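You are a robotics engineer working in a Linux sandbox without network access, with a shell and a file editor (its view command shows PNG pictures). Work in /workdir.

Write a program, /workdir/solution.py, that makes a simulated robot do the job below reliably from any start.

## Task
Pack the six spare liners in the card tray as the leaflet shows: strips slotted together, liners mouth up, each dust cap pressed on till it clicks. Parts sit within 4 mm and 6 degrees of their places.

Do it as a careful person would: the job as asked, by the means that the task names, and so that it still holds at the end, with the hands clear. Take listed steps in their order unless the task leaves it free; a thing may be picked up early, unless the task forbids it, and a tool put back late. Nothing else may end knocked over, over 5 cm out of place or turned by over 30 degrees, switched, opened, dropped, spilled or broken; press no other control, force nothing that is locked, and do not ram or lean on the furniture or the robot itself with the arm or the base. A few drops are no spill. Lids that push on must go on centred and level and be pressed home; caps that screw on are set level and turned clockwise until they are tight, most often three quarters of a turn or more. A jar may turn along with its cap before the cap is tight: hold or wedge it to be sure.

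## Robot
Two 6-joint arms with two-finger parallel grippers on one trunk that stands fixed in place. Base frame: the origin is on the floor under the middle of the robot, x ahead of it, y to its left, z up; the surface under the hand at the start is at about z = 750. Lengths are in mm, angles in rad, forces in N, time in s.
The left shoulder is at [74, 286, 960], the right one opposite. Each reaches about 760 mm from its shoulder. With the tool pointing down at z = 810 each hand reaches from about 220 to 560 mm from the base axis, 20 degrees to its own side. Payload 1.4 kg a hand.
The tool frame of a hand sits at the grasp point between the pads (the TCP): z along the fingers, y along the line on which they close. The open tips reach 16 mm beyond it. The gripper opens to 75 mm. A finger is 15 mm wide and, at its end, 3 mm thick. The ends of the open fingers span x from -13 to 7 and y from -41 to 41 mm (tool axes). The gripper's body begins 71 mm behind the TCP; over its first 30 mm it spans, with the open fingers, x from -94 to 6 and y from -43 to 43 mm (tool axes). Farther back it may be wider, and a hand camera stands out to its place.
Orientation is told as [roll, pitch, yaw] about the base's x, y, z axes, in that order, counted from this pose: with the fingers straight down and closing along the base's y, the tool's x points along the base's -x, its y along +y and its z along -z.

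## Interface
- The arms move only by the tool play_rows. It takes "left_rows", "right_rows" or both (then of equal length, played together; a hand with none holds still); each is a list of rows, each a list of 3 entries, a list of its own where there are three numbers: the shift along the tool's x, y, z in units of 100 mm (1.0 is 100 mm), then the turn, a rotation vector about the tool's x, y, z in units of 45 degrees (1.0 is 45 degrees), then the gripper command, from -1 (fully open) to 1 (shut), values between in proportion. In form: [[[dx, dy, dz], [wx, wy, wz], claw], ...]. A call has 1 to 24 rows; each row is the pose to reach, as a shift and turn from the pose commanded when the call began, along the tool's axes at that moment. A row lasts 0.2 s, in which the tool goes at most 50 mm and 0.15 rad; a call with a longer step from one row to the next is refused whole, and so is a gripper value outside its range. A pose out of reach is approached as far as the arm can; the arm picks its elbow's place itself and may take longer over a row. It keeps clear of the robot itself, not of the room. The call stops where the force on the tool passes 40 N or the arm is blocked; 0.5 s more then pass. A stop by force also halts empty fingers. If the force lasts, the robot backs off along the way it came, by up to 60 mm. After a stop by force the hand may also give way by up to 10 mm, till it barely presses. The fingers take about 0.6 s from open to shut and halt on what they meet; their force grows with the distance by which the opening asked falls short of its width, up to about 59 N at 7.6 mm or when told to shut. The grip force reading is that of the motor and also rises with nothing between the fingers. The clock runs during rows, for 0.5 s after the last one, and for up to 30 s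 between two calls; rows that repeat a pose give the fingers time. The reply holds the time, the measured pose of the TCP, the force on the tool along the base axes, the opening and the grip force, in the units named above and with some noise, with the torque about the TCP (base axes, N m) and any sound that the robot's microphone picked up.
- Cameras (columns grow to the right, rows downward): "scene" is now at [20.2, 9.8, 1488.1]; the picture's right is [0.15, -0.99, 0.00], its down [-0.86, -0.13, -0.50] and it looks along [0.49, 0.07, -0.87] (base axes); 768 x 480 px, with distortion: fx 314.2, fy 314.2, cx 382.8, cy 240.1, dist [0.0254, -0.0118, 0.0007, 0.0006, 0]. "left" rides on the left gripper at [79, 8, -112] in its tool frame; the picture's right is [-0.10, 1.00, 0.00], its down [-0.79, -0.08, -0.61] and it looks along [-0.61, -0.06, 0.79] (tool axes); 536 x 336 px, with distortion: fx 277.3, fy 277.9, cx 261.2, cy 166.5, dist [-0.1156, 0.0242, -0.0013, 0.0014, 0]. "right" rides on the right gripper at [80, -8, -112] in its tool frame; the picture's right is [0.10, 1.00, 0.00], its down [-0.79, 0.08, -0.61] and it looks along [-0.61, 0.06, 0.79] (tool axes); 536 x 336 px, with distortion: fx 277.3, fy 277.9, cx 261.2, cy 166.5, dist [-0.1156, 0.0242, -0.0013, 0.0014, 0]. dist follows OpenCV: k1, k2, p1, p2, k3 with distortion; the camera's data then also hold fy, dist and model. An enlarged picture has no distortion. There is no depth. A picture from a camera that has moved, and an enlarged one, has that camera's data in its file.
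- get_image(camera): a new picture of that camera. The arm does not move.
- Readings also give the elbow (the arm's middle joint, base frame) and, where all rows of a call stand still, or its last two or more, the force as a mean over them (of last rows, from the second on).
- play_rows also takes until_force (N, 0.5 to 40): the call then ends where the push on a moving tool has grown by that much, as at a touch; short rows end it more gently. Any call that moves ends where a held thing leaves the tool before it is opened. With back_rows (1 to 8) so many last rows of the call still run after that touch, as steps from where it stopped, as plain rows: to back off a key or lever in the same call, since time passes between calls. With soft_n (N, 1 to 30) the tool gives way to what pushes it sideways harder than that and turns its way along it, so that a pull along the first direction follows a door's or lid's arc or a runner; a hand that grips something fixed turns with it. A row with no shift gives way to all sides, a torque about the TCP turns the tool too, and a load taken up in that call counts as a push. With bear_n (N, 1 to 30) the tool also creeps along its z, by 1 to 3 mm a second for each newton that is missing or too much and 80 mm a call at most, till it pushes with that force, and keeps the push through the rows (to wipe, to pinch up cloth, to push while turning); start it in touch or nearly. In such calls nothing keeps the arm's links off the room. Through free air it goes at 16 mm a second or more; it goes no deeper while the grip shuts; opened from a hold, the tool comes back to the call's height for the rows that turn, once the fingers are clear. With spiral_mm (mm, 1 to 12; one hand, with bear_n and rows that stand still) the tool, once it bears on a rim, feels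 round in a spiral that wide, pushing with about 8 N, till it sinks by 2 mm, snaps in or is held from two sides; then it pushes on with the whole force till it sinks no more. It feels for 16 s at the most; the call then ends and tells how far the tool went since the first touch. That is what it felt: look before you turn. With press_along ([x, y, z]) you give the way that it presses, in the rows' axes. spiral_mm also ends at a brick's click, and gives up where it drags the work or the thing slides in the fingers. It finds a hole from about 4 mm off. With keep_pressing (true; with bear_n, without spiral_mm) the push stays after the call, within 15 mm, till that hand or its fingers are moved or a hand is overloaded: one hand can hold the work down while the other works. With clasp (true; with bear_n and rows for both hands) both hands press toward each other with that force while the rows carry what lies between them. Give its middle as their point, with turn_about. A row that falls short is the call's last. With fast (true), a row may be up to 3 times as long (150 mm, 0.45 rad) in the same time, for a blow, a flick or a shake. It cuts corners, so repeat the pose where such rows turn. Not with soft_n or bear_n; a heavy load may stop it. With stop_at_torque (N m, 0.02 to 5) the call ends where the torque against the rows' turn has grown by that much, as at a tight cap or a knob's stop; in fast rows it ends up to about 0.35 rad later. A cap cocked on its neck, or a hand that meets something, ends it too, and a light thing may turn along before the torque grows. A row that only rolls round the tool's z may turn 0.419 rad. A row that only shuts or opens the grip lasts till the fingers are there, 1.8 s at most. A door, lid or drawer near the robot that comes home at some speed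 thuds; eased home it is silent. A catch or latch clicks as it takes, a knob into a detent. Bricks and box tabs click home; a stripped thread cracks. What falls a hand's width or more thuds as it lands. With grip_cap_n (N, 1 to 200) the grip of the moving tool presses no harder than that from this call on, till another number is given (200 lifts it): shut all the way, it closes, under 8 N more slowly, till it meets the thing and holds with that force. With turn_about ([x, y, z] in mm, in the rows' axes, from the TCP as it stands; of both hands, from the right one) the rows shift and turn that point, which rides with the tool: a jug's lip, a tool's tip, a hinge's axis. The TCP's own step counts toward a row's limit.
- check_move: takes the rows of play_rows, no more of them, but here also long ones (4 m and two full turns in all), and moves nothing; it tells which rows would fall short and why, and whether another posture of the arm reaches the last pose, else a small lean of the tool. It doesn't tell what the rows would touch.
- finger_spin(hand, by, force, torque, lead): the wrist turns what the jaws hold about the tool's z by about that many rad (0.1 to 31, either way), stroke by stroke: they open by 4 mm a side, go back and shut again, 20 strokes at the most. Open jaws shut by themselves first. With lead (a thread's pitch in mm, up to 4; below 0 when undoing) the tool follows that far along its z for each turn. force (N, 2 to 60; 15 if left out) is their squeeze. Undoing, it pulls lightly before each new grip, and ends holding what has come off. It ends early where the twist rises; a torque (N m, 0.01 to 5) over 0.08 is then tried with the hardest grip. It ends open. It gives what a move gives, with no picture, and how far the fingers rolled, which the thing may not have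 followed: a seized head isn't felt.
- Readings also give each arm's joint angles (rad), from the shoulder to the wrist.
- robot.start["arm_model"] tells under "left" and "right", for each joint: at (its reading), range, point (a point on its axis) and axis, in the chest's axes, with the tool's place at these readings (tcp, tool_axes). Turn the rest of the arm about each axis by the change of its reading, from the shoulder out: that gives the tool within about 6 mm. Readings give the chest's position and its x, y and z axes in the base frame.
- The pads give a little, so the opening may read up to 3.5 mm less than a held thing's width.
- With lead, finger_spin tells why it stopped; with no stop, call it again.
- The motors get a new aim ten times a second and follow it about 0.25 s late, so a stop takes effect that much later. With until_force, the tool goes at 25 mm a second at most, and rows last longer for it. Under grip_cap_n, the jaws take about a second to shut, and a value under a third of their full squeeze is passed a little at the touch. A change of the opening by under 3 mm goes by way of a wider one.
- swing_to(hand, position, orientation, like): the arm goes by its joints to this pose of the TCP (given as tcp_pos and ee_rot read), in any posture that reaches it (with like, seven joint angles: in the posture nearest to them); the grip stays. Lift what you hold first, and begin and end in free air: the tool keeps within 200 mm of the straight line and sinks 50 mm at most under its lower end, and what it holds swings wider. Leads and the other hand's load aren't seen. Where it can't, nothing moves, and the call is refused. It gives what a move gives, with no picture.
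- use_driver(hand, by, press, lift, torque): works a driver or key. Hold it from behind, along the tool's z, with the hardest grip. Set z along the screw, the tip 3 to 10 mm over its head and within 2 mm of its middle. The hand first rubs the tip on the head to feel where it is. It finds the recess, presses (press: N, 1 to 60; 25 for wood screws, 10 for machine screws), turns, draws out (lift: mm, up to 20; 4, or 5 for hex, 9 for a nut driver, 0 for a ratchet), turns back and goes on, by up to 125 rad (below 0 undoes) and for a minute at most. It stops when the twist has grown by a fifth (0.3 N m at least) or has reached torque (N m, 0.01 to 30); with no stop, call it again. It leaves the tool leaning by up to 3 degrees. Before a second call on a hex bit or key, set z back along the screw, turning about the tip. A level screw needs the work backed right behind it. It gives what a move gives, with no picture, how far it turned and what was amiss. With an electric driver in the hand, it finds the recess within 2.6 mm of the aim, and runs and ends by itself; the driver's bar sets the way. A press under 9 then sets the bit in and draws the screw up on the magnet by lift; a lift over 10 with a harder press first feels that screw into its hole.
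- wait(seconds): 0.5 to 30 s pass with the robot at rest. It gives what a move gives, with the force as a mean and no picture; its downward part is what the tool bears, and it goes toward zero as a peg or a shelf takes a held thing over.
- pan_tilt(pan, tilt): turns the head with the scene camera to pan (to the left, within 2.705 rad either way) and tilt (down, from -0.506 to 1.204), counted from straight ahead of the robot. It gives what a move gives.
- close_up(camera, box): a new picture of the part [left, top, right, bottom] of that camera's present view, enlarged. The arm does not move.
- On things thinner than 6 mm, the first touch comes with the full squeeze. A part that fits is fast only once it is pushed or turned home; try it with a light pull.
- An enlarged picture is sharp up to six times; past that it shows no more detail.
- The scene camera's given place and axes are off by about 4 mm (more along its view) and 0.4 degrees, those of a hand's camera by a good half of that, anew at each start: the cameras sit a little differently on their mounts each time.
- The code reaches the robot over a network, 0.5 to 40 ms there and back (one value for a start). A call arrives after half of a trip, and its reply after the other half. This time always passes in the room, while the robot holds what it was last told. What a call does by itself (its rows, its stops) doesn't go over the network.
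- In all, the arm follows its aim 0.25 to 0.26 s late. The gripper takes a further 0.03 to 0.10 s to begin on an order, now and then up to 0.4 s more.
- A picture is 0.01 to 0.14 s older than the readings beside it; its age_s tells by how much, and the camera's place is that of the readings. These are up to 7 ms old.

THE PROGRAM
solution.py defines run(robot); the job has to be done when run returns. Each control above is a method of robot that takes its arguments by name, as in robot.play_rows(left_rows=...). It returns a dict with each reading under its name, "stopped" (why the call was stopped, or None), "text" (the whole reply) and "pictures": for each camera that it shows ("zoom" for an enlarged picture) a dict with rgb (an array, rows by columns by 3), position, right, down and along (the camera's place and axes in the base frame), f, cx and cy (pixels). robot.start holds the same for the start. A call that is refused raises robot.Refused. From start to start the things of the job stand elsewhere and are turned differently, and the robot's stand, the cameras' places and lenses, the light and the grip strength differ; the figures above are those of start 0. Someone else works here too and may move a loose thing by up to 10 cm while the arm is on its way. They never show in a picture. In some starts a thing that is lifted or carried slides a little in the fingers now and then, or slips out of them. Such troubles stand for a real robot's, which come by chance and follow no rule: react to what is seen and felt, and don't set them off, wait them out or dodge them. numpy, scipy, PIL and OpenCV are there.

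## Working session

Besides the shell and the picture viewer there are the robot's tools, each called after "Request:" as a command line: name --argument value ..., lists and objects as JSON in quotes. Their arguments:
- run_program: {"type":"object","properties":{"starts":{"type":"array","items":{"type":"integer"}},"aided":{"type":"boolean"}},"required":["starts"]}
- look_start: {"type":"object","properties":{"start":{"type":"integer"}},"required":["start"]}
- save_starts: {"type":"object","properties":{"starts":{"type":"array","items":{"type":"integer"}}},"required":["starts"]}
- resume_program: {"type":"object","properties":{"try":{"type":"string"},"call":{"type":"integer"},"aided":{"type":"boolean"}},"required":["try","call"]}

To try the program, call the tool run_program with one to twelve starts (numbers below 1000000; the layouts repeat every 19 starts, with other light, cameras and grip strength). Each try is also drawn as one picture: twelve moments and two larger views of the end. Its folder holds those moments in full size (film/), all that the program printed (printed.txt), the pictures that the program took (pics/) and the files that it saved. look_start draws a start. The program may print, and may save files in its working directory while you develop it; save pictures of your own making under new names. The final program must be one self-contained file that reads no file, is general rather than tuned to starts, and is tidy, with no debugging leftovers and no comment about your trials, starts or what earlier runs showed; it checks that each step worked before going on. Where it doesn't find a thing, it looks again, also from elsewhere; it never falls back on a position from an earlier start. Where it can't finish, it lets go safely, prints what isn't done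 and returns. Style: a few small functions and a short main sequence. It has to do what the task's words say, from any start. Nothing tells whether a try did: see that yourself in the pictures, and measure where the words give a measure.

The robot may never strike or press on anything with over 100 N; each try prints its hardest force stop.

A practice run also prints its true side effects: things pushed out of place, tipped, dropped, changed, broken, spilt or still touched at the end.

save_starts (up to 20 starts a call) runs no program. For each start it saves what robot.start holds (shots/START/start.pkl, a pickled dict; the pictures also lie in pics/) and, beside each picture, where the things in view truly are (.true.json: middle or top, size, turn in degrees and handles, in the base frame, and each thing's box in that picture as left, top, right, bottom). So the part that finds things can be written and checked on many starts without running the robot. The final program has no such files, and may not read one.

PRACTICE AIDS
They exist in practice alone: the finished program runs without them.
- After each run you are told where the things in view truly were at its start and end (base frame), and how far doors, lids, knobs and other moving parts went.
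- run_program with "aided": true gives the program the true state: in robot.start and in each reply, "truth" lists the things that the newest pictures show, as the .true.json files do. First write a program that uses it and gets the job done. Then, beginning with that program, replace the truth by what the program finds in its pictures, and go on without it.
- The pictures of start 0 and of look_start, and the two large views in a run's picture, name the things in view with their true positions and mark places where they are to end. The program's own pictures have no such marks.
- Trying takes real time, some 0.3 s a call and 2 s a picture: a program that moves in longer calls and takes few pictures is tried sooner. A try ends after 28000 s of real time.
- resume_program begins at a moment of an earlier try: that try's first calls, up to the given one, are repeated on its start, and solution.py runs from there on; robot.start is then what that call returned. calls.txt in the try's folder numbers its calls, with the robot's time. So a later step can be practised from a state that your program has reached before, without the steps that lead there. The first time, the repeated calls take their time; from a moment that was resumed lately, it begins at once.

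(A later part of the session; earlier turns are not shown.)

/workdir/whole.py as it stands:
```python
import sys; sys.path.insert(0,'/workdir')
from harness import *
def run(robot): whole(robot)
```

Request:
run_program --starts '[58,60]'

```text
start 58: the program ran to its end; ended at 1409 s after 705 calls; force stops 0; side effects: none; picture: runs/052_start58/film.png
truly, at the start (base frame, mm): brown card tray middle [491.0, 127.0, 777.0], turned -94.0 degrees; long card strip middle [610.0, -170.0, 789.0], turned -90.0 degrees; short card strip middle [520.0, -170.0, 789.0], turned -90.0 degrees; short card strip middle [565.0, -170.0, 789.0], turned -90.0 degrees; spare glass liner middle [334.0, 475.0, 812.0], turned -110.0 degrees; spare glass liner middle [350.0, 207.0, 812.0], turned 101.0 degrees; spare glass liner middle [625.0, 174.0, 812.0], turned 31.0 degrees; spare glass liner middle [481.0, 581.0, 812.0], turned 33.0 degrees; spare glass liner middle [681.0, 335.0, 812.0], turned -14.0 degrees; spare glass liner middle [383.0, 329.0, 812.0], turned -143.0 degrees; yellow dust cap middle [556.0, -36.0, 758.0], turned 6.0 degrees; yellow dust cap middle [350.0, 115.0, 758.0], turned 0.0 degrees; yellow dust cap middle [438.0, -349.0, 758.0], turned 0.0 degrees; yellow dust cap middle [617.0, 94.0, 758.0], turned 173.0 degrees; yellow dust cap middle [332.0, -188.0, 758.0], turned -33.0 degrees; yellow dust cap middle [351.0, -62.0, 758.0], turned -65.0 degrees
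truly, at the end (base frame, mm): brown card tray middle [478.0, 126.0, 777.0], turned -97.0 degrees; long card strip middle [477.0, 127.0, 787.0], turned -97.0 degrees; short card strip middle [482.0, 159.0, 787.0], turned 173.0 degrees; short card strip middle [473.0, 94.0, 787.0], turned 173.0 degrees; spare glass liner middle [451.0, 197.0, 816.0], turned -148.0 degrees; spare glass liner middle [445.0, 131.0, 816.0], turned 34.0 degrees; spare glass liner middle [435.0, 68.0, 816.0], turned -1.0 degrees; spare glass liner middle [508.0, 125.0, 816.0], turned 6.0 degrees; spare glass liner middle [502.0, 57.0, 816.0], turned -67.0 degrees; spare glass liner middle [515.0, 187.0, 816.0], turned -152.0 degrees; yellow dust cap middle [502.0, 57.0, 877.0], turned -32.0 degrees; yellow dust cap middle [508.0, 125.0, 877.0], turned 21.0 degrees; yellow dust cap middle [435.0, 68.0, 877.0], turned -23.0 degrees; yellow dust cap middle [451.0, 197.0, 877.0], turned -151.0 degrees; yellow dust cap middle [445.0, 131.0, 877.0], turned 19.0 degrees; yellow dust cap middle [515.0, 187.0, 877.0], turned -12.0 degrees
Setback: the left arm stopped in row 11 (left hand): the held thing left the tool; the commanded pose is now the measured one.
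The tray is packed.

start 60: the program ran to its end; ended at 1005 s after 493 calls; force stops 0; side effects: none; picture: runs/052_start60/film.png
truly, at the start (base frame, mm): brown card tray middle [446.0, 33.0, 777.0], turned -89.0 degrees; long card strip middle [560.0, -220.0, 789.0], turned -90.0 degrees; short card strip middle [470.0, -220.0, 789.0], turned -90.0 degrees; short card strip middle [515.0, -220.0, 789.0], turned -90.0 degrees; spare glass liner middle [290.0, 510.0, 812.0], turned 161.0 degrees; spare glass liner middle [291.0, 37.0, 812.0], turned 177.0 degrees; spare glass liner middle [302.0, 342.0, 812.0], turned -174.0 degrees; spare glass liner middle [318.0, 224.0, 812.0], turned -145.0 degrees; spare glass liner middle [698.0, 388.0, 812.0], turned -136.0 degrees; spare glass liner middle [586.0, 70.0, 812.0], turned -116.0 degrees; yellow dust cap middle [267.0, -46.0, 758.0], turned -11.0 degrees; yellow dust cap middle [447.0, -374.0, 758.0], turned 19.0 degrees; yellow dust cap middle [333.0, -240.0, 758.0], turned -100.0 degrees; yellow dust cap middle [594.0, -74.0, 758.0], turned -48.0 degrees; yellow dust cap middle [307.0, -124.0, 758.0], turned 64.0 degrees; yellow dust cap middle [316.0, -307.0, 758.0], turned -159.0 degrees
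truly, at the end (base frame, mm): brown card tray middle [438.0, 32.0, 777.0], turned -92.0 degrees; long card strip middle [438.0, 32.0, 787.0], turned -92.0 degrees; short card strip middle [439.0, 65.0, 787.0], turned 178.0 degrees; short card strip middle [437.0, -1.0, 787.0], turned 178.0 degrees; spare glass liner middle [408.0, 100.0, 816.0], turned 54.0 degrees; spare glass liner middle [406.0, 35.0, 816.0], turned -173.0 degrees; spare glass liner middle [472.0, 97.0, 816.0], turned -162.0 degrees; spare glass liner middle [402.0, -30.0, 816.0], turned 109.0 degrees; spare glass liner middle [469.0, -36.0, 816.0], turned 178.0 degrees; spare glass liner middle [471.0, 31.0, 816.0], turned -149.0 degrees; yellow dust cap middle [408.0, 100.0, 877.0], turned -117.0 degrees; yellow dust cap middle [406.0, 35.0, 877.0], turned 31.0 degrees; yellow dust cap middle [471.0, 31.0, 877.0], turned -14.0 degrees; yellow dust cap middle [402.0, -30.0, 877.0], turned -36.0 degrees; yellow dust cap middle [472.0, 97.0, 877.0], turned -29.0 degrees; yellow dust cap middle [469.0, -36.0, 877.0], turned -176.0 degrees
The tray is packed.
```

```bash
cd /workdir; ls runs/052_start58 runs/052_start58/film; ls runs/052_start58/pics | tail -3; du -sh runs; df -h . | tail -1; grep -n -E "thud|crash|left the tool" runs/052_start58/calls.txt | cut -c1-200 | head; head -3 runs/052_start58/calls.txt | cut -c1-200
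```

```text
runs/052_start58:
calls.txt
film
film.png
pics
printed.txt
solution.py

runs/052_start58/film:
00_0s.png
01_51s.png
02_100s.png
03_156s.png
04_224s.png
05_354s.png
06_488s.png
07_748s.png
08_874s.png
09_1022s.png
10_1256s.png
11_1409s.png
738_zoom.png
762_zoom.json
762_zoom.png
7.9G	runs
/dev/vda        252G  9.4G   72G  12% /
1 3.6 s play_rows
2 7.0 s play_rows
3 10.5 s play_rows
```

View /workdir/runs/052_start58/film.png

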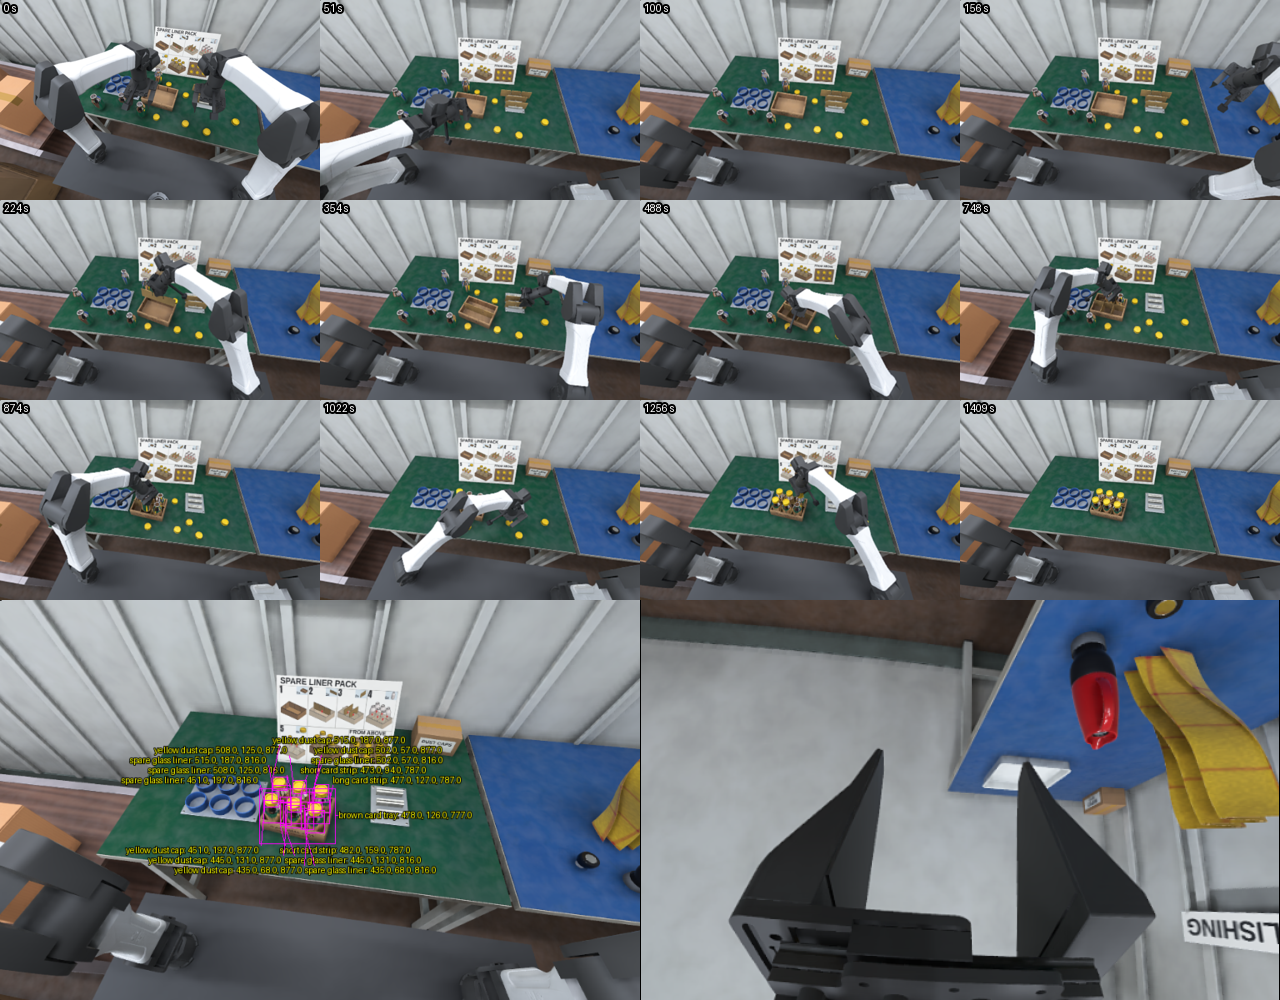

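```bash
cd /workdir && cp whole.py solution.py
```

```text
(no output)
```

Request:
run_program --starts '[59,80,65,69,71,73,64,67]' --aided true

```text
start 59: the program ran to its end; ended at 1679 s after 829 calls; force stops 0; side effects: none; picture: runs/053_start59/film.png
truly, at the start (base frame, mm): brown card tray middle [544.0, 88.0, 777.0], turned -100.0 degrees; long card strip middle [610.0, -170.0, 789.0], turned -90.0 degrees; short card strip middle [520.0, -170.0, 789.0], turned -90.0 degrees; short card strip middle [565.0, -170.0, 789.0], turned -90.0 degrees; spare glass liner middle [337.0, 311.0, 812.0], turned -23.0 degrees; spare glass liner middle [368.0, 141.0, 812.0], turned -41.0 degrees; spare glass liner middle [532.0, 546.0, 813.0], turned 129.0 degrees; spare glass liner middle [367.0, 413.0, 812.0], turned -169.0 degrees; spare glass liner middle [375.0, 225.0, 778.0], turned -84.0 degrees; yellow dust cap middle [352.0, 0.0, 758.0], turned -156.0 degrees; yellow dust cap middle [368.0, -231.0, 758.0], turned 160.0 degrees; yellow dust cap middle [363.0, -74.0, 758.0], turned -167.0 degrees; yellow dust cap middle [506.0, -284.0, 758.0], turned -28.0 degrees; yellow dust cap middle [688.0, -217.0, 758.0], turned -164.0 degrees; yellow dust cap middle [305.0, -152.0, 758.0], turned 83.0 degrees; small red jug middle [381.0, -839.0, 842.0], turned -70.0 degrees
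truly, at the end (base frame, mm): brown card tray middle [530.0, 88.0, 777.0], turned -100.0 degrees; long card strip middle [530.0, 88.0, 787.0], turned -100.0 degrees; short card strip middle [535.0, 121.0, 787.0], turned 170.0 degrees; short card strip middle [524.0, 57.0, 787.0], turned 170.0 degrees; spare glass liner middle [498.0, 93.0, 816.0], turned -152.0 degrees; spare glass liner middle [551.0, 21.0, 816.0], turned -173.0 degrees; spare glass liner middle [572.0, 146.0, 816.0], turned -90.0 degrees; spare glass liner middle [562.0, 82.0, 816.0], turned 28.0 degrees; spare glass liner middle [487.0, 30.0, 816.0], turned 155.0 degrees; spare glass liner middle [510.0, 157.0, 816.0], turned 110.0 degrees; yellow dust cap middle [510.0, 157.0, 877.0], turned -165.0 degrees; yellow dust cap middle [498.0, 93.0, 877.0], turned -135.0 degrees; yellow dust cap middle [572.0, 146.0, 877.0], turned -71.0 degrees; yellow dust cap middle [487.0, 30.0, 877.0], turned -8.0 degrees; yellow dust cap middle [551.0, 21.0, 877.0], turned -174.0 degrees; yellow dust cap middle [562.0, 82.0, 877.0], turned -167.0 degrees
The tray is packed.

start 80: the program ran to its end; ended at 264 s after 125 calls; force stops 0; side effects: lt long is still touched; picture: runs/053_start80/film.png
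truly, at the start (base frame, mm): brown card tray middle [511.0, 54.0, 777.0], turned 7.0 degrees; long card strip middle [660.0, -120.0, 789.0], turned -90.0 degrees; short card strip middle [570.0, -120.0, 789.0], turned -90.0 degrees; short card strip middle [615.0, -120.0, 789.0], turned -90.0 degrees; spare glass liner middle [399.0, 220.0, 812.0], turned -1.0 degrees; spare glass liner middle [394.0, 302.0, 812.0], turned -82.0 degrees; spare glass liner middle [534.0, 358.0, 818.0], turned -90.0 degrees; spare glass liner middle [717.0, 403.0, 812.0], turned -147.0 degrees; spare glass liner middle [654.0, 239.0, 812.0], turned -110.0 degrees; spare glass liner middle [431.0, 389.0, 812.0], turned -74.0 degrees; yellow dust cap middle [703.0, 87.0, 758.0], turned 85.0 degrees; yellow dust cap middle [451.0, -90.0, 758.0], turned -95.0 degrees; yellow dust cap middle [469.0, -309.0, 758.0], turned 165.0 degrees; yellow dust cap middle [522.0, 186.0, 758.0], turned 142.0 degrees; yellow dust cap middle [425.0, -155.0, 758.0], turned -155.0 degrees; yellow dust cap middle [546.0, -247.0, 758.0], turned 80.0 degrees
truly, at the end (base frame, mm): brown card tray middle [472.0, 54.0, 777.0], turned -5.0 degrees; long card strip middle [474.0, 53.0, 892.0], turned -75.0 degrees; short card strip middle [570.0, -120.0, 789.0], turned -90.0 degrees; short card strip middle [615.0, -120.0, 789.0], turned -90.0 degrees; spare glass liner middle [399.0, 220.0, 812.0], turned -1.0 degrees; spare glass liner middle [394.0, 302.0, 812.0], turned -82.0 degrees; spare glass liner middle [534.0, 358.0, 818.0], turned -90.0 degrees; spare glass liner middle [717.0, 403.0, 812.0], turned -147.0 degrees; spare glass liner middle [654.0, 239.0, 812.0], turned -110.0 degrees;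 spare glass liner middle [431.0, 389.0, 812.0], turned -74.0 degrees; yellow dust cap middle [703.0, 87.0, 758.0], turned 85.0 degrees; yellow dust cap middle [451.0, -90.0, 758.0], turned -95.0 degrees; yellow dust cap middle [469.0, -309.0, 758.0], turned 165.0 degrees; yellow dust cap middle [522.0, 186.0, 758.0], turned 142.0 degrees; yellow dust cap middle [425.0, -155.0, 758.0], turned -155.0 degrees; yellow dust cap middle [546.0, -247.0, 758.0], turned 80.0 degrees
Setback: the right arm stopped in row 9 (right hand): the arm was blocked; the commanded pose is now the measured one.
Setback: there is no room to rest the long strip.
Setback: there is no room to rest the long strip.
Setback: there is no room to rest the long strip.
Setback: there is no room to rest the long strip.
Giving up: there is no room to rest the long strip. Not done: 1 x long strip, 2 x short strip, 6 x liner, 6 x cap.

start 65: the program ran to its end; ended at 1423 s after 711 calls; force stops 0; side effects: none; picture: runs/053_start65/film.png
truly, at the start (base frame, mm): brown card tray middle [410.0, 13.0, 777.0], turned 90.0 degrees; long card strip middle [610.0, -220.0, 789.0], turned -90.0 degrees; short card strip middle [520.0, -220.0, 789.0], turned -90.0 degrees; short card strip middle [565.0, -220.0, 789.0], turned -90.0 degrees; spare glass liner middle [353.0, 362.0, 812.0], turned -102.0 degrees; spare glass liner middle [565.0, 89.0, 812.0], turned 97.0 degrees; spare glass liner middle [423.0, 167.0, 812.0], turned 7.0 degrees; spare glass liner middle [382.0, 273.0, 812.0], turned 32.0 degrees; spare glass liner middle [401.0, 508.0, 812.0], turned -144.0 degrees; yellow dust cap middle [433.0, -138.0, 758.0], turned 37.0 degrees; yellow dust cap middle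 [529.0, -103.0, 758.0], turned 48.0 degrees; yellow dust cap middle [435.0, -403.0, 758.0], turned -114.0 degrees; yellow dust cap middle [548.0, -13.0, 758.0], turned 38.0 degrees; yellow dust cap middle [712.0, -196.0, 758.0], turned 92.0 degrees; yellow dust cap middle [325.0, -200.0, 758.0], turned -7.0 degrees
truly, at the end (base frame, mm): brown card tray middle [409.0, 6.0, 777.0], turned 87.0 degrees; long card strip middle [409.0, 6.0, 787.0], turned -93.0 degrees; short card strip middle [410.0, 39.0, 787.0], turned 177.0 degrees; short card strip middle [407.0, -26.0, 787.0], turned 177.0 degrees; spare glass liner middle [378.0, 74.0, 816.0], turned 121.0 degrees; spare glass liner middle [440.0, -59.0, 816.0], turned 55.0 degrees; spare glass liner middle [372.0, -56.0, 816.0], turned -11.0 degrees; spare glass liner middle [377.0, 7.0, 816.0], turned -45.0 degrees; spare glass liner middle [441.0, 70.0, 816.0], turned 87.0 degrees; spare glass liner middle [441.0, 4.0, 816.0], turned 95.0 degrees; yellow dust cap middle [377.0, 7.0, 877.0], turned -55.0 degrees; yellow dust cap middle [441.0, 4.0, 877.0], turned 74.0 degrees; yellow dust cap middle [378.0, 74.0, 877.0], turned -11.0 degrees; yellow dust cap middle [440.0, -59.0, 877.0], turned -54.0 degrees; yellow dust cap middle [372.0, -56.0, 877.0], turned 103.0 degrees; yellow dust cap middle [441.0, 70.0, 877.0], turned -54.0 degrees
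Setback: a pose is out of the right arm's reach.
Setback: a cap does not click on.
Setback: a liner's lip is not in sight.
The tray is packed.

start 69: the program ran to its end; ended at 212 s after 102 calls; force stops 0; side effects: none; picture: runs/053_start69/film.png
truly, at the start (base frame, mm): brown card tray middle [479.0, 26.0, 777.0], turned 82.0 degrees; long card strip middle [610.0, -270.0, 789.0], turned -90.0 degrees; short card strip middle [520.0, -270.0, 789.0], turned -90.0 degrees; short card strip middle [565.0, -270.0, 789.0], turned -90.0 degrees; spare glass liner middle [363.0, 362.0, 812.0], turned 133.0 degrees; spare glass liner middle [661.0, 121.0, 812.0], turned 179.0 degrees; spare glass liner middle [311.0, 91.0, 812.0], turned -89.0 degrees; spare glass liner middle [598.0, 472.0, 812.0], turned -88.0 degrees; spare glass liner middle [356.0, 197.0, 812.0], turned -174.0 degrees; spare glass liner middle [700.0, 255.0, 778.0], turned -89.0 degrees; yellow dust cap middle [549.0, -157.0, 758.0], turned 79.0 degrees; yellow dust cap middle [330.0, -209.0, 758.0], turned -163.0 degrees; yellow dust cap middle [440.0, -205.0, 758.0], turned -59.0 degrees; yellow dust cap middle [324.0, -41.0, 758.0], turned -35.0 degrees; yellow dust cap middle [464.0, -453.0, 758.0], turned -169.0 degrees; yellow dust cap middle [502.0, -386.0, 758.0], turned -42.0 degrees
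truly, at the end (base frame, mm): brown card tray middle [479.0, 26.0, 777.0], turned 82.0 degrees; long card strip middle [558.0, -93.0, 783.0], turned -150.0 degrees; short card strip middle [520.0, -270.0, 789.0], turned -90.0 degrees; short card strip middle [565.0, -270.0, 789.0], turned -90.0 degrees; spare glass liner middle [363.0, 362.0, 812.0], turned 133.0 degrees; spare glass liner middle [661.0, 121.0, 812.0], turned 179.0 degrees; spare glass liner middle [311.0, 91.0, 812.0], turned -89.0 degrees; spare glass liner middle [598.0, 472.0, 812.0], turned -88.0 degrees; spare glass liner middle [356.0, 197.0, 812.0], turned -174.0 degrees; spare glass liner middle [700.0, 255.0, 778.0], turned -89.0 degrees; yellow dust cap middle [549.0, -157.0, 758.0], turned 79.0 degrees; yellow dust cap middle [330.0, -209.0, 758.0], turned -163.0 degrees; yellow dust cap middle [440.0, -205.0, 758.0], turned -59.0 degrees; yellow dust cap middle [324.0, -41.0, 758.0], turned -35.0 degrees; yellow dust cap middle [464.0, -453.0, 758.0], turned -169.0 degrees; yellow dust cap middle [502.0, -386.0, 758.0], turned -42.0 degrees
Setback: the tray is not where it was.
Setback: the tray is not where it was.
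Setback: the tray is not where it was.
Setback: the tray is not where it was.
Setback: the tray is not where it was.
Giving up: the tray is not where it was. Not done: 1 x long strip, 2 x short strip, 6 x liner, 6 x cap.

start 71: the program ran to its end; ended at 1251 s after 607 calls; force stops 0; side effects: none; picture: runs/053_start71/film.png
truly, at the start (base frame, mm): brown card tray middle [453.0, 74.0, 777.0], turned -174.0 degrees; long card strip middle [610.0, -120.0, 789.0], turned -90.0 degrees; short card strip middle [520.0, -120.0, 789.0], turned -90.0 degrees; short card strip middle [565.0, -120.0, 789.0], turned -90.0 degrees; spare glass liner middle [714.0, 427.0, 812.0], turned 64.0 degrees; spare glass liner middle [439.0, 212.0, 812.0], turned 9.0 degrees; spare glass liner middle [354.0, 313.0, 812.0], turned -36.0 degrees; spare glass liner middle [384.0, 441.0, 812.0], turned -91.0 degrees; spare glass liner middle [531.0, 219.0, 812.0], turned 121.0 degrees; spare glass liner middle [632.0, 543.0, 813.0], turned -137.0 degrees; yellow dust cap middle [613.0, 133.0, 758.0], turned -63.0 degrees; yellow dust cap middle [328.0, -90.0, 758.0], turned 137.0 degrees; yellow dust cap middle [545.0, -236.0, 758.0], turned 116.0 degrees; yellow dust cap middle [739.0, -128.0, 758.0], turned 147.0 degrees; yellow dust cap middle [369.0, -177.0, 758.0], turned 120.0 degrees; yellow dust cap middle [449.0, -225.0, 758.0], turned 125.0 degrees
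truly, at the end (base frame, mm): brown card tray middle [436.0, 63.0, 777.0], turned -174.0 degrees; long card strip middle [436.0, 63.0, 787.0], turned -174.0 degrees; short card strip middle [468.0, 66.0, 787.0], turned -84.0 degrees; short card strip middle [404.0, 60.0, 787.0], turned -84.0 degrees; spare glass liner middle [503.0, 39.0, 816.0], turned 16.0 degrees; spare glass liner middle [434.0, 95.0, 816.0], turned -23.0 degrees; spare glass liner middle [368.0, 90.0, 816.0], turned -31.0 degrees; spare glass liner middle [373.0, 26.0, 816.0], turned 121.0 degrees; spare glass liner middle [440.0, 30.0, 816.0], turned 152.0 degrees; spare glass liner middle [498.0, 101.0, 816.0], turned 154.0 degrees; yellow dust cap middle [368.0, 90.0, 877.0], turned -148.0 degrees; yellow dust cap middle [498.0, 101.0, 877.0], turned 172.0 degrees; yellow dust cap middle [440.0, 30.0, 877.0], turned 47.0 degrees; yellow dust cap middle [373.0, 26.0, 877.0], turned -132.0 degrees; yellow dust cap middle [503.0, 39.0, 877.0], turned 140.0 degrees; yellow dust cap middle [434.0, 95.0, 877.0], turned 160.0 degrees
The tray is packed.

start 73: the program ran to its end; ended at 1114 s after 528 calls; force stops 0; side effects: none; picture: runs/053_start73/film.png
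truly, at the start (base frame, mm): brown card tray middle [439.0, -92.0, 777.0], turned 2.0 degrees; long card strip middle [560.0, -320.0, 789.0], turned -90.0 degrees; short card strip middle [470.0, -320.0, 789.0], turned -90.0 degrees; short card strip middle [515.0, -320.0, 789.0], turned -90.0 degrees; spare glass liner middle [603.0, 73.0, 812.0], turned -85.0 degrees; spare glass liner middle [454.0, 408.0, 812.0], turned 170.0 degrees; spare glass liner middle [304.0, 185.0, 812.0], turned -159.0 degrees; spare glass liner middle [621.0, 354.0, 812.0], turned -67.0 degrees; spare glass liner middle [317.0, 338.0, 812.0], turned -46.0 degrees; spare glass liner middle [455.0, 36.0, 812.0], turned -161.0 degrees; yellow dust cap middle [481.0, -463.0, 758.0], turned -143.0 degrees; yellow dust cap middle [331.0, -210.0, 758.0], turned -91.0 degrees; yellow dust cap middle [267.0, -177.0, 758.0], turned 53.0 degrees; yellow dust cap middle [305.0, 64.0, 758.0], turned -24.0 degrees; yellow dust cap middle [291.0, -69.0, 758.0], turned 17.0 degrees; yellow dust cap middle [347.0, -498.0, 758.0], turned -146.0 degrees
truly, at the end (base frame, mm): brown card tray middle [422.0, -89.0, 777.0], turned 2.0 degrees; long card strip middle [421.0, -89.0, 787.0], turned 2.0 degrees; short card strip middle [454.0, -87.0, 787.0], turned 92.0 degrees; short card strip middle [389.0, -89.0, 787.0], turned 92.0 degrees; spare glass liner middle [421.0, -123.0, 816.0], turned -98.0 degrees; spare glass liner middle [357.0, -121.0, 816.0], turned 81.0 degrees; spare glass liner middle [355.0, -57.0, 816.0], turned 112.0 degrees; spare glass liner middle [489.0, -120.0, 816.0], turned -124.0 degrees; spare glass liner middle [419.0, -55.0, 816.0], turned -149.0 degrees;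 spare glass liner middle [485.0, -53.0, 816.0], turned 165.0 degrees; yellow dust cap middle [419.0, -55.0, 877.0], turned -80.0 degrees; yellow dust cap middle [489.0, -120.0, 877.0], turned 0.0 degrees; yellow dust cap middle [267.0, -177.0, 758.0], turned 53.0 degrees; yellow dust cap middle [485.0, -53.0, 877.0], turned 53.0 degrees; yellow dust cap middle [291.0, -69.0, 758.0], turned 17.0 degrees; yellow dust cap middle [347.0, -498.0, 758.0], turned -146.0 degrees
Setback: the fingers did not close on the cap.
Setback: the right arm fell short of its aim.
Setback: the right arm fell short of its aim.
Setback: the right arm fell short of its aim.
Setback: the right arm fell short of its aim.
Setback: the right arm fell short of its aim.
Giving up: the right arm fell short of its aim. Not done: 3 x cap.

start 64: the program ran to its end; ended at 1403 s after 684 calls; force stops 0; side effects: none; picture: runs/053_start64/film.png
truly, at the start (base frame, mm): brown card tray middle [445.0, 60.0, 777.0], turned -90.0 degrees; long card strip middle [560.0, -220.0, 789.0], turned -90.0 degrees; short card strip middle [470.0, -220.0, 789.0], turned -90.0 degrees; short card strip middle [515.0, -220.0, 789.0], turned -90.0 degrees; spare glass liner middle [632.0, 429.0, 812.0], turned 47.0 degrees; spare glass liner middle [470.0, 532.0, 812.0], turned 118.0 degrees; spare glass liner middle [309.0, 179.0, 812.0], turned 14.0 degrees; spare glass liner middle [313.0, 297.0, 812.0], turned -128.0 degrees; spare glass liner middle [574.0, 104.0, 813.0], turned 89.0 degrees; spare glass liner middle [624.0, 149.0, 778.0], turned 42.0 degrees; yellow dust cap middle [414.0, -101.0, 758.0], turned -110.0 degrees; yellow dust cap middle [276.0, -204.0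, 758.0], turned 154.0 degrees; yellow dust cap middle [362.0, -215.0, 758.0], turned -106.0 degrees; yellow dust cap middle [308.0, -93.0, 758.0], turned -92.0 degrees; yellow dust cap middle [305.0, 85.0, 758.0], turned -27.0 degrees; yellow dust cap middle [365.0, -364.0, 758.0], turned -110.0 degrees
truly, at the end (base frame, mm): brown card tray middle [438.0, 67.0, 777.0], turned -90.0 degrees; long card strip middle [438.0, 67.0, 787.0], turned -90.0 degrees; short card strip middle [438.0, 99.0, 787.0], turned -180.0 degrees; short card strip middle [438.0, 34.0, 787.0], turned -180.0 degrees; spare glass liner middle [472.0, 3.0, 816.0], turned -27.0 degrees; spare glass liner middle [406.0, 2.0, 816.0], turned 59.0 degrees; spare glass liner middle [407.0, 68.0, 816.0], turned -62.0 degrees; spare glass liner middle [471.0, 132.0, 816.0], turned 128.0 degrees; spare glass liner middle [471.0, 66.0, 816.0], turned 28.0 degrees; spare glass liner middle [404.0, 130.0, 816.0], turned -143.0 degrees; yellow dust cap middle [471.0, 66.0, 877.0], turned -154.0 degrees; yellow dust cap middle [472.0, 3.0, 877.0], turned 80.0 degrees; yellow dust cap middle [406.0, 2.0, 877.0], turned -109.0 degrees; yellow dust cap middle [471.0, 132.0, 877.0], turned 179.0 degrees; yellow dust cap middle [404.0, 130.0, 877.0], turned 169.0 degrees; yellow dust cap middle [407.0, 68.0, 877.0], turned -51.0 degrees
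Setback: a cap is not where it was.
The tray is packed.

start 67: the program ran to its end; ended at 1332 s after 636 calls; force stops 0; side effects: none; picture: runs/053_start67/film.png
truly, at the start (base frame, mm): brown card tray middle [383.0, 145.0, 777.0], turned -178.0 degrees; long card strip middle [560.0, -120.0, 789.0], turned -90.0 degrees; short card strip middle [470.0, -120.0, 789.0], turned -90.0 degrees; short card strip middle [515.0, -120.0, 789.0], turned -90.0 degrees; spare glass liner middle [386.0, 609.0, 812.0], turned -11.0 degrees; spare glass liner middle [289.0, 367.0, 812.0], turned 179.0 degrees; spare glass liner middle [432.0, 250.0, 809.0], turned 111.0 degrees; spare glass liner middle [585.0, 508.0, 813.0], turned -158.0 degrees; spare glass liner middle [322.0, 493.0, 812.0], turned 42.0 degrees; spare glass liner middle [550.0, 216.0, 779.0], turned -164.0 degrees; yellow dust cap middle [334.0, 277.0, 758.0], turned -95.0 degrees; yellow dust cap middle [372.0, -22.0, 758.0], turned 82.0 degrees; yellow dust cap middle [441.0, -4.0, 758.0], turned 150.0 degrees; yellow dust cap middle [529.0, 83.0, 758.0], turned 93.0 degrees; yellow dust cap middle [349.0, -163.0, 758.0], turned -143.0 degrees; yellow dust cap middle [343.0, -259.0, 758.0], turned -143.0 degrees
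truly, at the end (base frame, mm): brown card tray middle [379.0, 138.0, 777.0], turned -178.0 degrees; long card strip middle [379.0, 138.0, 787.0], turned -178.0 degrees; short card strip middle [412.0, 139.0, 787.0], turned -88.0 degrees; short card strip middle [347.0, 137.0, 787.0], turned -88.0 degrees; spare glass liner middle [440.0, 174.0, 816.0], turned -35.0 degrees; spare glass liner middle [313.0, 105.0, 816.0], turned 46.0 degrees; spare glass liner middle [377.0, 172.0, 816.0], turned 153.0 degrees; spare glass liner middle [445.0, 110.0, 816.0], turned 116.0 degrees; spare glass liner middle [380.0, 107.0, 816.0], turned -27.0 degrees; spare glass liner middle [312.0, 171.0, 816.0], turned -113.0 degrees; yellow dust cap middle [440.0, 174.0, 877.0], turned -148.0 degrees; yellow dust cap middle [377.0, 172.0, 877.0], turned 25.0 degrees; yellow dust cap middle [445.0, 110.0, 877.0], turned -59.0 degrees; yellow dust cap middle [312.0, 171.0, 877.0], turned 81.0 degrees; yellow dust cap middle [313.0, 105.0, 877.0], turned -52.0 degrees; yellow dust cap middle [380.0, 107.0, 877.0], turned -35.0 degrees
Setback: a cap does not click on.
The tray is packed.
```

```bash
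cd /workdir; for r in runs/053_*; do echo == $r; grep -E 'SETBACK|END|Error|FINAL|thud|crash|pop' $r/log.txt | ./lg 170 | head -16; done
```

```text
== runs/053_start59
FINAL [112] seen (-3.2 -0.9) (-0.3  1.2) ( 3 -4.3) ( 2.3  4.3) ( 2.6 -3.8) ( 2.2  3.7) 0.78 0.83
FINAL       true (-3.6 -0.4) (-0.4 -0.2) ( 3.1 -3.6) ( 1.8  3.4) ( 3 -3.9) ( 1.9  2.7)
FINAL [117] seen (-2.7 -0.4) (-0.3  1.2) ( 2.1 -2.3) (-0.7 -1.4) (-0.2 -1.3) (-0.5 -0.6) 0.76 0.84
FINAL       true (-1.7 -0) ( 0.7  0.6) ( 1.3 -2.3) (-1.3 -2.3) (-0.6 -1.2) (-1.5 -1)
FINAL [119] seen (-2.7 -0.4) (-0.3  1.2) ( 2.3 -2.2) ( 3.2  3.7) (-0.1 -1.4) (-0.5 -0.5) 0.77 0.84
FINAL       true (-2.7 -0.2) (-0.4 -0.2) ( 2.3 -2.4) ( 3  2.5) (-0.6 -1.2) (-0.5 -0.8)
FINAL [122] seen (-2.6 -0.4) (-0.3  1.2) (-0.2  0.1) ( 0.1  1.1) (-0.1 -1.4) (-0.5 -0.5) 0.76 0.84
FINAL       true (-2.7 -0.2) (-0.4 -0.2) (-0.4  0.1) (-0.6 -0.1) (-0.6 -1.2) (-0.5 -0.8)
END 829 1678.6 139
== runs/053_start64
SETBACK #561 t1166 a cap is not where it was @ fetch pick_up approach see
FINAL [095] seen (-1.2  1.5) (-2.9  1.9) ( 2.8 -1.8) ( 1 -1.8) ( 1.5 -2.8) ( 1.9  2.8) 0.97 0.87
FINAL       true (-1  1.5) (-3  2.5) ( 3 -2.5) ( 1 -1.5) ( 1 -3.5) ( 1  3.5)
FINAL [100] seen (-1.2  1.6) ( 0.1 -0.9) (-0.8  0.3) ( 1.1 -1.8) (-0.3  0.6) (-1.2  1.1) 0.99 0.87
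FINAL       true (-1  1.5) (-0 -0.5) (-1  0.5) ( 1 -1.5) (-0  0.5) (-2  1.5)
END 684 1402.6 139
== runs/053_start65
SETBACK #72 t178 a pose is out of the right arm's reach @ fetch pick_up line_to reach
SETBACK #502 t1014 a cap does not click on @ put_cap
SETBACK #595 t1194 a liner's lip is not in sight @ put_cap see_lip
FINAL [105] seen (-2.6 -2.9) (-1.8  2.7) (-1.1 -0.7) ( 2.2  2.8) (-0.1 -3.4) ( 0.6  2) 0.93 0.85
FINAL       true (-3.4 -3.2) (-2.1  2.3) (-0.4 -1.4) ( 3.2  2.7) ( 0.6 -3.9) ( 1.2  3)
FINAL [109] seen (-0.8  2.2) ( 2.2  2.1) (-1 -0.4) (-1.2 -0.8) (-0.1 -3) ( 0.6  1.7) 0.98 0.88
FINAL       true (-1.7  1.9) ( 1.9  2) (-0.3 -0.4) (-0.7 -0.5) ( 0.6 -3.9) ( 1.3  2)
FINAL [111] seen (-0.8  2.2) (-1  1.2) (-1.1 -0.4) (-1.2 -0.8) (-0.1 -3) ( 0.6  1.7) 0.98 0.86
FINAL       true (-1.7  1.9) (-1.1  1.2) (-0.3 -0.4) (-0.7 -0.5) ( 0.6 -3.9) ( 1.3  2)
END 711 1423 114
== runs/053_start67
SETBACK #589 t1239 a cap does not click on @ put_cap
FINAL [107] seen ( 1.8 -1.2) ( 0.3  2.4) ( 0.2 -0.9) (-1.3  1.4) (-0.1 -2.1) (-3.4  1.2) 0.87 0.82
FINAL       true ( 2.1 -1.8) ( 0.8  2.8) (-0.1 -1.5) (-0.8  1.5) (-0 -2.2) (-2.8  1.3)
END 636 1331.7 163
== runs/053_start69
SETBACK #75 t175 the tray is not where it was @ put_strip show_strip inspect_strip see_tray
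SETBACK #78 t177 the tray is not where it was @ put_strip show_strip inspect_strip see_tray
SETBACK #81 t178 the tray is not where it was @ put_strip show_strip inspect_strip see_tray
SETBACK #84 t180 the tray is not where it was @ put_strip show_strip inspect_strip see_tray
SETBACK #87 t182 the tray is not where it was @ put_strip show_strip inspect_strip see_tray
SETBACK #90 t184 the tray is not where it was @ put_strip show_strip inspect_strip see_tray
END 102 211.5 43
== runs/053_start71
FINAL [103] seen ( 1.8 -2.2) ( 0.2  1.8) ( 0.9  0.3) ( 1.1  0.5) (-0.6 -2.8) ( 0.2 -0.1) 0.96 0.82
FINAL       true ( 1.5 -2.3) (-0.2  1.5) ( 0.5  0.7) ( 1.4 -0.5) (-0.9 -1.6) ( 0.6 -1.2)
END 607 1250.6 117
== runs/053_start73
SETBACK #402 t830 the fingers did not close on the cap @ fetch pick_up shut_on
SETBACK #443 t914 the right arm fell short of its aim @ fetch pick_up approach line_to follow drive play send
SETBACK #460 t952 the right arm fell short of its aim @ fetch pick_up approach line_to follow drive play send
SETBACK #476 t986 the right arm fell short of its aim @ fetch pick_up approach line_to follow drive play send
SETBACK #492 t1024 the right arm fell short of its aim @ fetch pick_up approach line_to follow drive play send
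SETBACK #508 t1063 the right arm fell short of its aim @ fetch pick_up approach line_to follow drive play send
SETBACK #524 t1098 the right arm fell short of its aim @ fetch pick_up approach line_to follow drive play send
END 528 1113.9 159
== runs/053_start80
SETBACK #94 t227 the right arm stopped in row 9 (right hand): the arm was blocked; the commanded pose is now the measured one @ fetch pick_up line_to follow drive play se
SETBACK #105 t244 there is no room to rest the long strip @ put_strip regrip_strip regrip rest_on_bench
SETBACK #110 t249 there is no room to rest the long strip @ put_strip regrip_strip regrip rest_on_bench
SETBACK #115 t254 there is no room to rest the long strip @ put_strip regrip_strip regrip rest_on_bench
SETBACK #120 t259 there is no room to rest the long strip @ put_strip regrip_strip regrip rest_on_bench
SETBACK #125 t264 there is no room to rest the long strip @ put_strip regrip_strip regrip rest_on_bench
END 125 263.7 55
```

```bash
cd /workdir && cat src/i_strips.py; sed -n '15,40p' runs/053_start69/log.txt | ./lg 150; ls runs/053_start69/k/*.jpg | sed -n '15,22p'
```

```text
# ---------------------------------------------------------------- the strips

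RIM = TRAY_HEIGHT - CARD       # how far a strip sinks from the tray's rim to its floor
SUNK = 7.5                     # a corner this far below the rim is in its groove


def show_strip(cell, arm, place):
    """Holds the strip above the tray with its face to the head, and inspects it. False if it can't."""
    yaw, rise = grid(np.arange(-80, 81, 10) * DEG, (95, 110, 130))
    poses = cell.tray.pose @ place @ shift(0, 0, rise) @ turn(Z, yaw)
    joints = arm.joints_for(poses @ inverse(arm.held.pose), 0.04)
    scores = np.where(clearance(arm, joints, cell.things(), arm.width, arm.held) > 12, -0.15 * np.abs(yaw) + np.minimum(rise, 110) / 100, -np.inf)
    for i in np.flatnonzero(scores > -np.inf):
        eye = carry(inverse(poses[i]), cell.head.eye)
        rays = unit(carry(poses[i], strip_outline(arm.held.kind, eye)[:, :3]) - cell.head.eye)
        centres, radii = arm_spheres(arm, joints[i], arm.width)
        free = (length(np.cross(rays[:, None], centres - cell.head.eye)) > radii + 7).all(1)
        scores[i] += free.mean() + 2 * min(abs(unit(eye)[1]), 0.35)
    if scores.max() == -np.inf:
        return False
    cell.travel(arm, joints[scores.argmax()])
    return inspect_strip(cell, arm)


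def inspect_strip(cell, arm):
    """Learns how the strip sits in the fingers by way of the tray, which both the head and the hand see. False if it can't."""
    tray_near, strip = cell.see_tray(arm), arm.load
    view = cell.head_look(np.vstack([strip.hull(15), cell.tray.hull(10)]))
    tray_far = widening_fit(view, cell.tray, spread(3, 3, 1, 0.3, 0.3, 1), cell.things(but=cell.tray) + [strip])
    expected = Thing(strip.kind, tray_far.pose @ inverse(tray_near) @ strip.pose)
    slides = transfer(spread(4, 0.7, 4, 0.5, 4, 0.4), shift(origin(inverse(arm.held.pose))))
    strip_far = widening_fit(view, expected, slides, cell.things())
    note("far strip", view, strip_far, expected, cell.things())
    seen = min(tray_far.support, strip_far.support) > 0.6 and strip_far.count > 25
    if seen:
        arm.held.pose = arm.held.pose @ nudge(as_step(inverse(expected.pose) @ strip_far.pose) * [1, 0, 1, 0, 1, 0])
    return seen


def strip_at(arm, ahead, near_height, far_height):
    """The tool's pose over the grooves, from the heights of the strip's near corner (at +x) and its far one."""
    pitch = (far_height - near_height) / (STRIP_LENGTH[arm.held.kind] - 6)
    return shift(ahead, 0, (near_height + far_height) / 2) @ turn(Y, pitch) @ inverse(arm.held.pose)


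def rub_end(cell, arm, seat, end, stroke, then):
    """Rubs one bottom corner over the rim and moves on to a stance, deeper if in doubt. Returns which corners have sunk."""
    corners = np.array([X, -X]) * (STRIP_LENGTH[arm.held.kind] / 2 - 3)
    arm.rub(*carry(arm.held.pose, corners[[end, 1 - end]]), arm.load.pose[:3, 1] * stroke, 4)
    rim = cell.see_tray(arm) @ seat @ shift(0, 0, RIM)
    for deeper in (0, 7):
        arm.line_to(rim @ strip_at(arm, *(then - deeper * np.array([0, 1, end]))), 2, touching=True)
        note("ends", end, *(carry(inverse(rim) @ arm.load.pose, corners) - corners).T)
        heights = carry(inverse(rim) @ arm.load.pose, corners)[:, 2]
        if not -SUNK < heights[end] < -3:
            break
    if end == 0 and heights[0] > -SUNK:       # a corner that rests on the rim tells how high the strip sits in the fingers
        arm.held.pose = arm.held.pose @ shift(0, 0, -np.clip(heights[0] + 1, -3, 4))
    return heights < -SUNK


def find_grooves(cell, arm, seat):
    """Gets first the near end into its groove and then, with that end drawn against the wall, the far one."""
    for ahead, stroke in ((0, 7), (-2, -8), (1.5, 9), (-3.5, -10)):
        rim = cell.see_tray(arm) @ seat @ shift(0, 0, RIM)
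        arm.line_to(rim @ strip_at(arm, ahead, 9, 19), 6, touching=True)
        arm.settle(rim @ strip_at(arm, ahead, 6, 16), 1.3)
        arm.line_to(rim @ strip_at(arm, ahead, 0, 10), 2, touching=True)
        sunk = rub_end(cell, arm, seat, 0, stroke, (3, -12, 0))
        for pull, way in ((3, -1), (6, 1)):
            if sunk[0] and not sunk[1]:
                if pull > 3:
                    arm.line_to(cell.see_tray(arm) @ seat @ shift(0, 0, RIM) @ strip_at(arm, pull, -12, 1), 2, touching=True)
                sunk = rub_end(cell, arm, seat, 1, way * stroke, (pull, -16, -12))
        if sunk.all():
            return
    raise Trouble(f"the {arm.held.kind} does not find its grooves")


def strip_height(arm, place):
    """How far the held strip is above a place, beneath the fingers."""
    return carry(inverse(place) @ arm.load.pose, origin(inverse(arm.held.pose)) * X)[2]


def slide_down(cell, arm, seat, pitch):
    """Lowers the strip along its grooves to the floor. False if it stalls on the way."""
    grip = inverse(arm.held.pose)
    pivot = shift(origin(grip) * X + 25 * Z)
    for height in (22, 5, -6):
        place = cell.see_tray(arm) @ seat
        if strip_height(arm, place) > height + 8:
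            arm.line_to(place @ shift(0, 0, height) @ pivot @ turn(Y, pitch) @ inverse(pivot) @ grip, 4, touching=True)
            note("down", height, strip_height(arm, place), pitch / DEG, arm.force)
        if strip_height(arm, place) > height + 13:
            return False
    arm.press(origin(arm.held.pose), 4)
    return True


def sink_strip(cell, arm, seat):
    """A strip jams in its grooves unless it is level. The hand then rocks it, and draws it out if the tray stays behind."""
    for pitches in ((0, -6), (6,), (-11,), (11,)):
        if any(slide_down(cell, arm, seat, pitch * DEG) for pitch in pitches):
            return
        jammed = arm.pose
        arm.line_to(shift(0, 0, 25) @ jammed, 4, touching=True)
        if cell.see_tray(arm)[2, 3] < BENCH + 8:
            raise Trouble(f"the {arm.held.kind} does not go down to the floor")
        arm.line_to(jammed, 4, touching=True)
    let_go(arm, OPEN / 2, 60)
    raise Trouble("a strip is stuck in the tray")


def regrip_strip(cell, arm, seat):
    """Stands the strip on the bench and grips it so as to suit its seat. Returns the seat, turned the better way."""
    grips, now, seats = strip_grips(arm.held, STRIP_SLANTS[:1]), inverse(arm.held.pose), seat @ BOTH_WAYS
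    costs = grips.cost + seating_costs(arm, cell.tray.pose @ seats[:, None], grips.holding, cell.things())
    costs[:, grips.holding[:, :3, 1] @ now[:3, 1] < 0] = np.inf
    way = costs.min(1).argmin()
    best = np.argsort(costs[way])[:3]
    regrip(cell, arm, np.eye(4), grips.holding[best], costs[way, best])
    return seats[way]


def holds_well(cell, arm, seat):
    grip = inverse(arm.held.pose)
    return carry(grip, 15 * Z)[2] < STRIP_HEIGHT - 15 and seating_costs(arm, cell.tray.pose @ seat, grip[None], cell.things()) < POOR_GRIP


def put_strip(cell, arm, seat):
    if arm.held.pose[0, 0] < 0:
        seat, arm.held.pose = seat @ BOTH_WAYS[1], arm.held.pose @ BOTH_WAYS[1]
    if not (show_strip(cell, arm, seat) and holds_well(cell, arm, seat)):
        seat = regrip_strip(cell, arm, seat)
        if not show_strip(cell, arm, seat):
            raise Trouble("the head does not see the strip over the tray")
    cell.travel(arm, arm.reach(cell.tray.pose @ seat @ shift(0, 0, 85) @ inverse(arm.held.pose)))
    find_grooves(cell, arm, seat)
    sink_strip(cell, arm, seat)
  [014_cal] [-0.2 -2.9 -0.4 -0.3 -0.2 -0.4] 0.98 361 err[-4.9 3.9 -0.4] tilt 0/0
  [015_cal] [0.6 2 0.5 0.2 0 0] 0.96 412 err[-9.3 5.5 0.5] tilt 0/0
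PLAN #62 t144
PLAN #62 t144 right long strip 4.85 [602 -264 756] -> [471 31 753] pitch [40.6 40.2]
  [016_see] [1.3 2 -1.2 -0.2 0 0] 0.96 103 err[-5.6 4.4 -1.5] tilt 1/0
gripped 2.00 [1 0.5 1.8]
lifted 2.00 [1.8 0.8 -4.7] [-0.8 -0.1 -0.9]
  [017_tray] [-0.2 1.4 0.1 0.1 0 -0.4] 0.94 30 err[-8.9 4.5 0.1] tilt 0/0
SETBACK #75 t175 the tray is not where it was @ put_strip show_strip inspect_strip see_tray
  [018_headtray] [-0.1 -0.4 0.1 -0.2 0 0] 0.95 282 err[-7.3 4.4 0.1] tilt 0/0
PLAN #76 t175 right long strip 0.01 [84 0 -2] tilt140 -> [472 31 753] pitch [179.2 40]
  [019_tray] [-0.2 1.6 0.2 0.1 0 -0.3] 0.93 27 err[-8.8 4.5 0.2] tilt 0/0
SETBACK #78 t177 the tray is not where it was @ put_strip show_strip inspect_strip see_tray
  [020_headtray] [-0.1 0 0.2 -0.2 -0.1 0] 0.95 289 err[-7.3 4.3 0.2] tilt 0/0
PLAN #79 t177 right long strip 0.01 [84 0 -2] tilt140 -> [472 30 753] pitch [179.2 40]
  [021_tray] [-0.5 1.4 0.3 0.1 0 -0.5] 0.96 27 err[-8.7 4.1 0.3] tilt 0/0
SETBACK #81 t178 the tray is not where it was @ put_strip show_strip inspect_strip see_tray
  [022_headtray] [0 -0.1 0.2 -0.2 -0.2 0] 0.95 288 err[-7.3 4.3 0.2] tilt 0/0
PLAN #82 t178 right long strip 0.01 [84 0 -2] tilt140 -> [472 30 753] pitch [179.2 40]
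  [023_tray] [-0.2 1.2 0.4 0.1 0 -0.5] 0.94 32 err[-8.4 4.3 0.4] tilt 0/0
SETBACK #84 t180 the tray is not where it was @ put_strip show_strip inspect_strip see_tray
  [024_headtray] [0 0 0.2 -0.2 -0.2 0] 0.95 280 err[-7.3 4.4 0.2] tilt 0/0
PLAN #85 t180 right long strip 0.01 [84 0 -2] tilt140 -> [472 30 753] pitch [179.2 40]
  [025_tray] [-0.7 1.1 0.6 0 -0.1 -0.4] 0.94 34 err[-8.4 3.9 0.6] tilt 0/0
SETBACK #87 t182 the tray is not where it was @ put_strip show_strip inspect_strip see_tray
  [026_headtray] [0 -0.1 0.2 -0.2 -0.2 0] 0.95 276 err[-7.2 4.4 0.2] tilt 0/0
runs/053_start69/k/015_cal.jpg
runs/053_start69/k/016_see.jpg
runs/053_start69/k/017_tray.jpg
runs/053_start69/k/018_headtray.jpg
runs/053_start69/k/019_tray.jpg
runs/053_start69/k/020_headtray.jpg
runs/053_start69/k/021_tray.jpg
runs/053_start69/k/022_headtray.jpg
```

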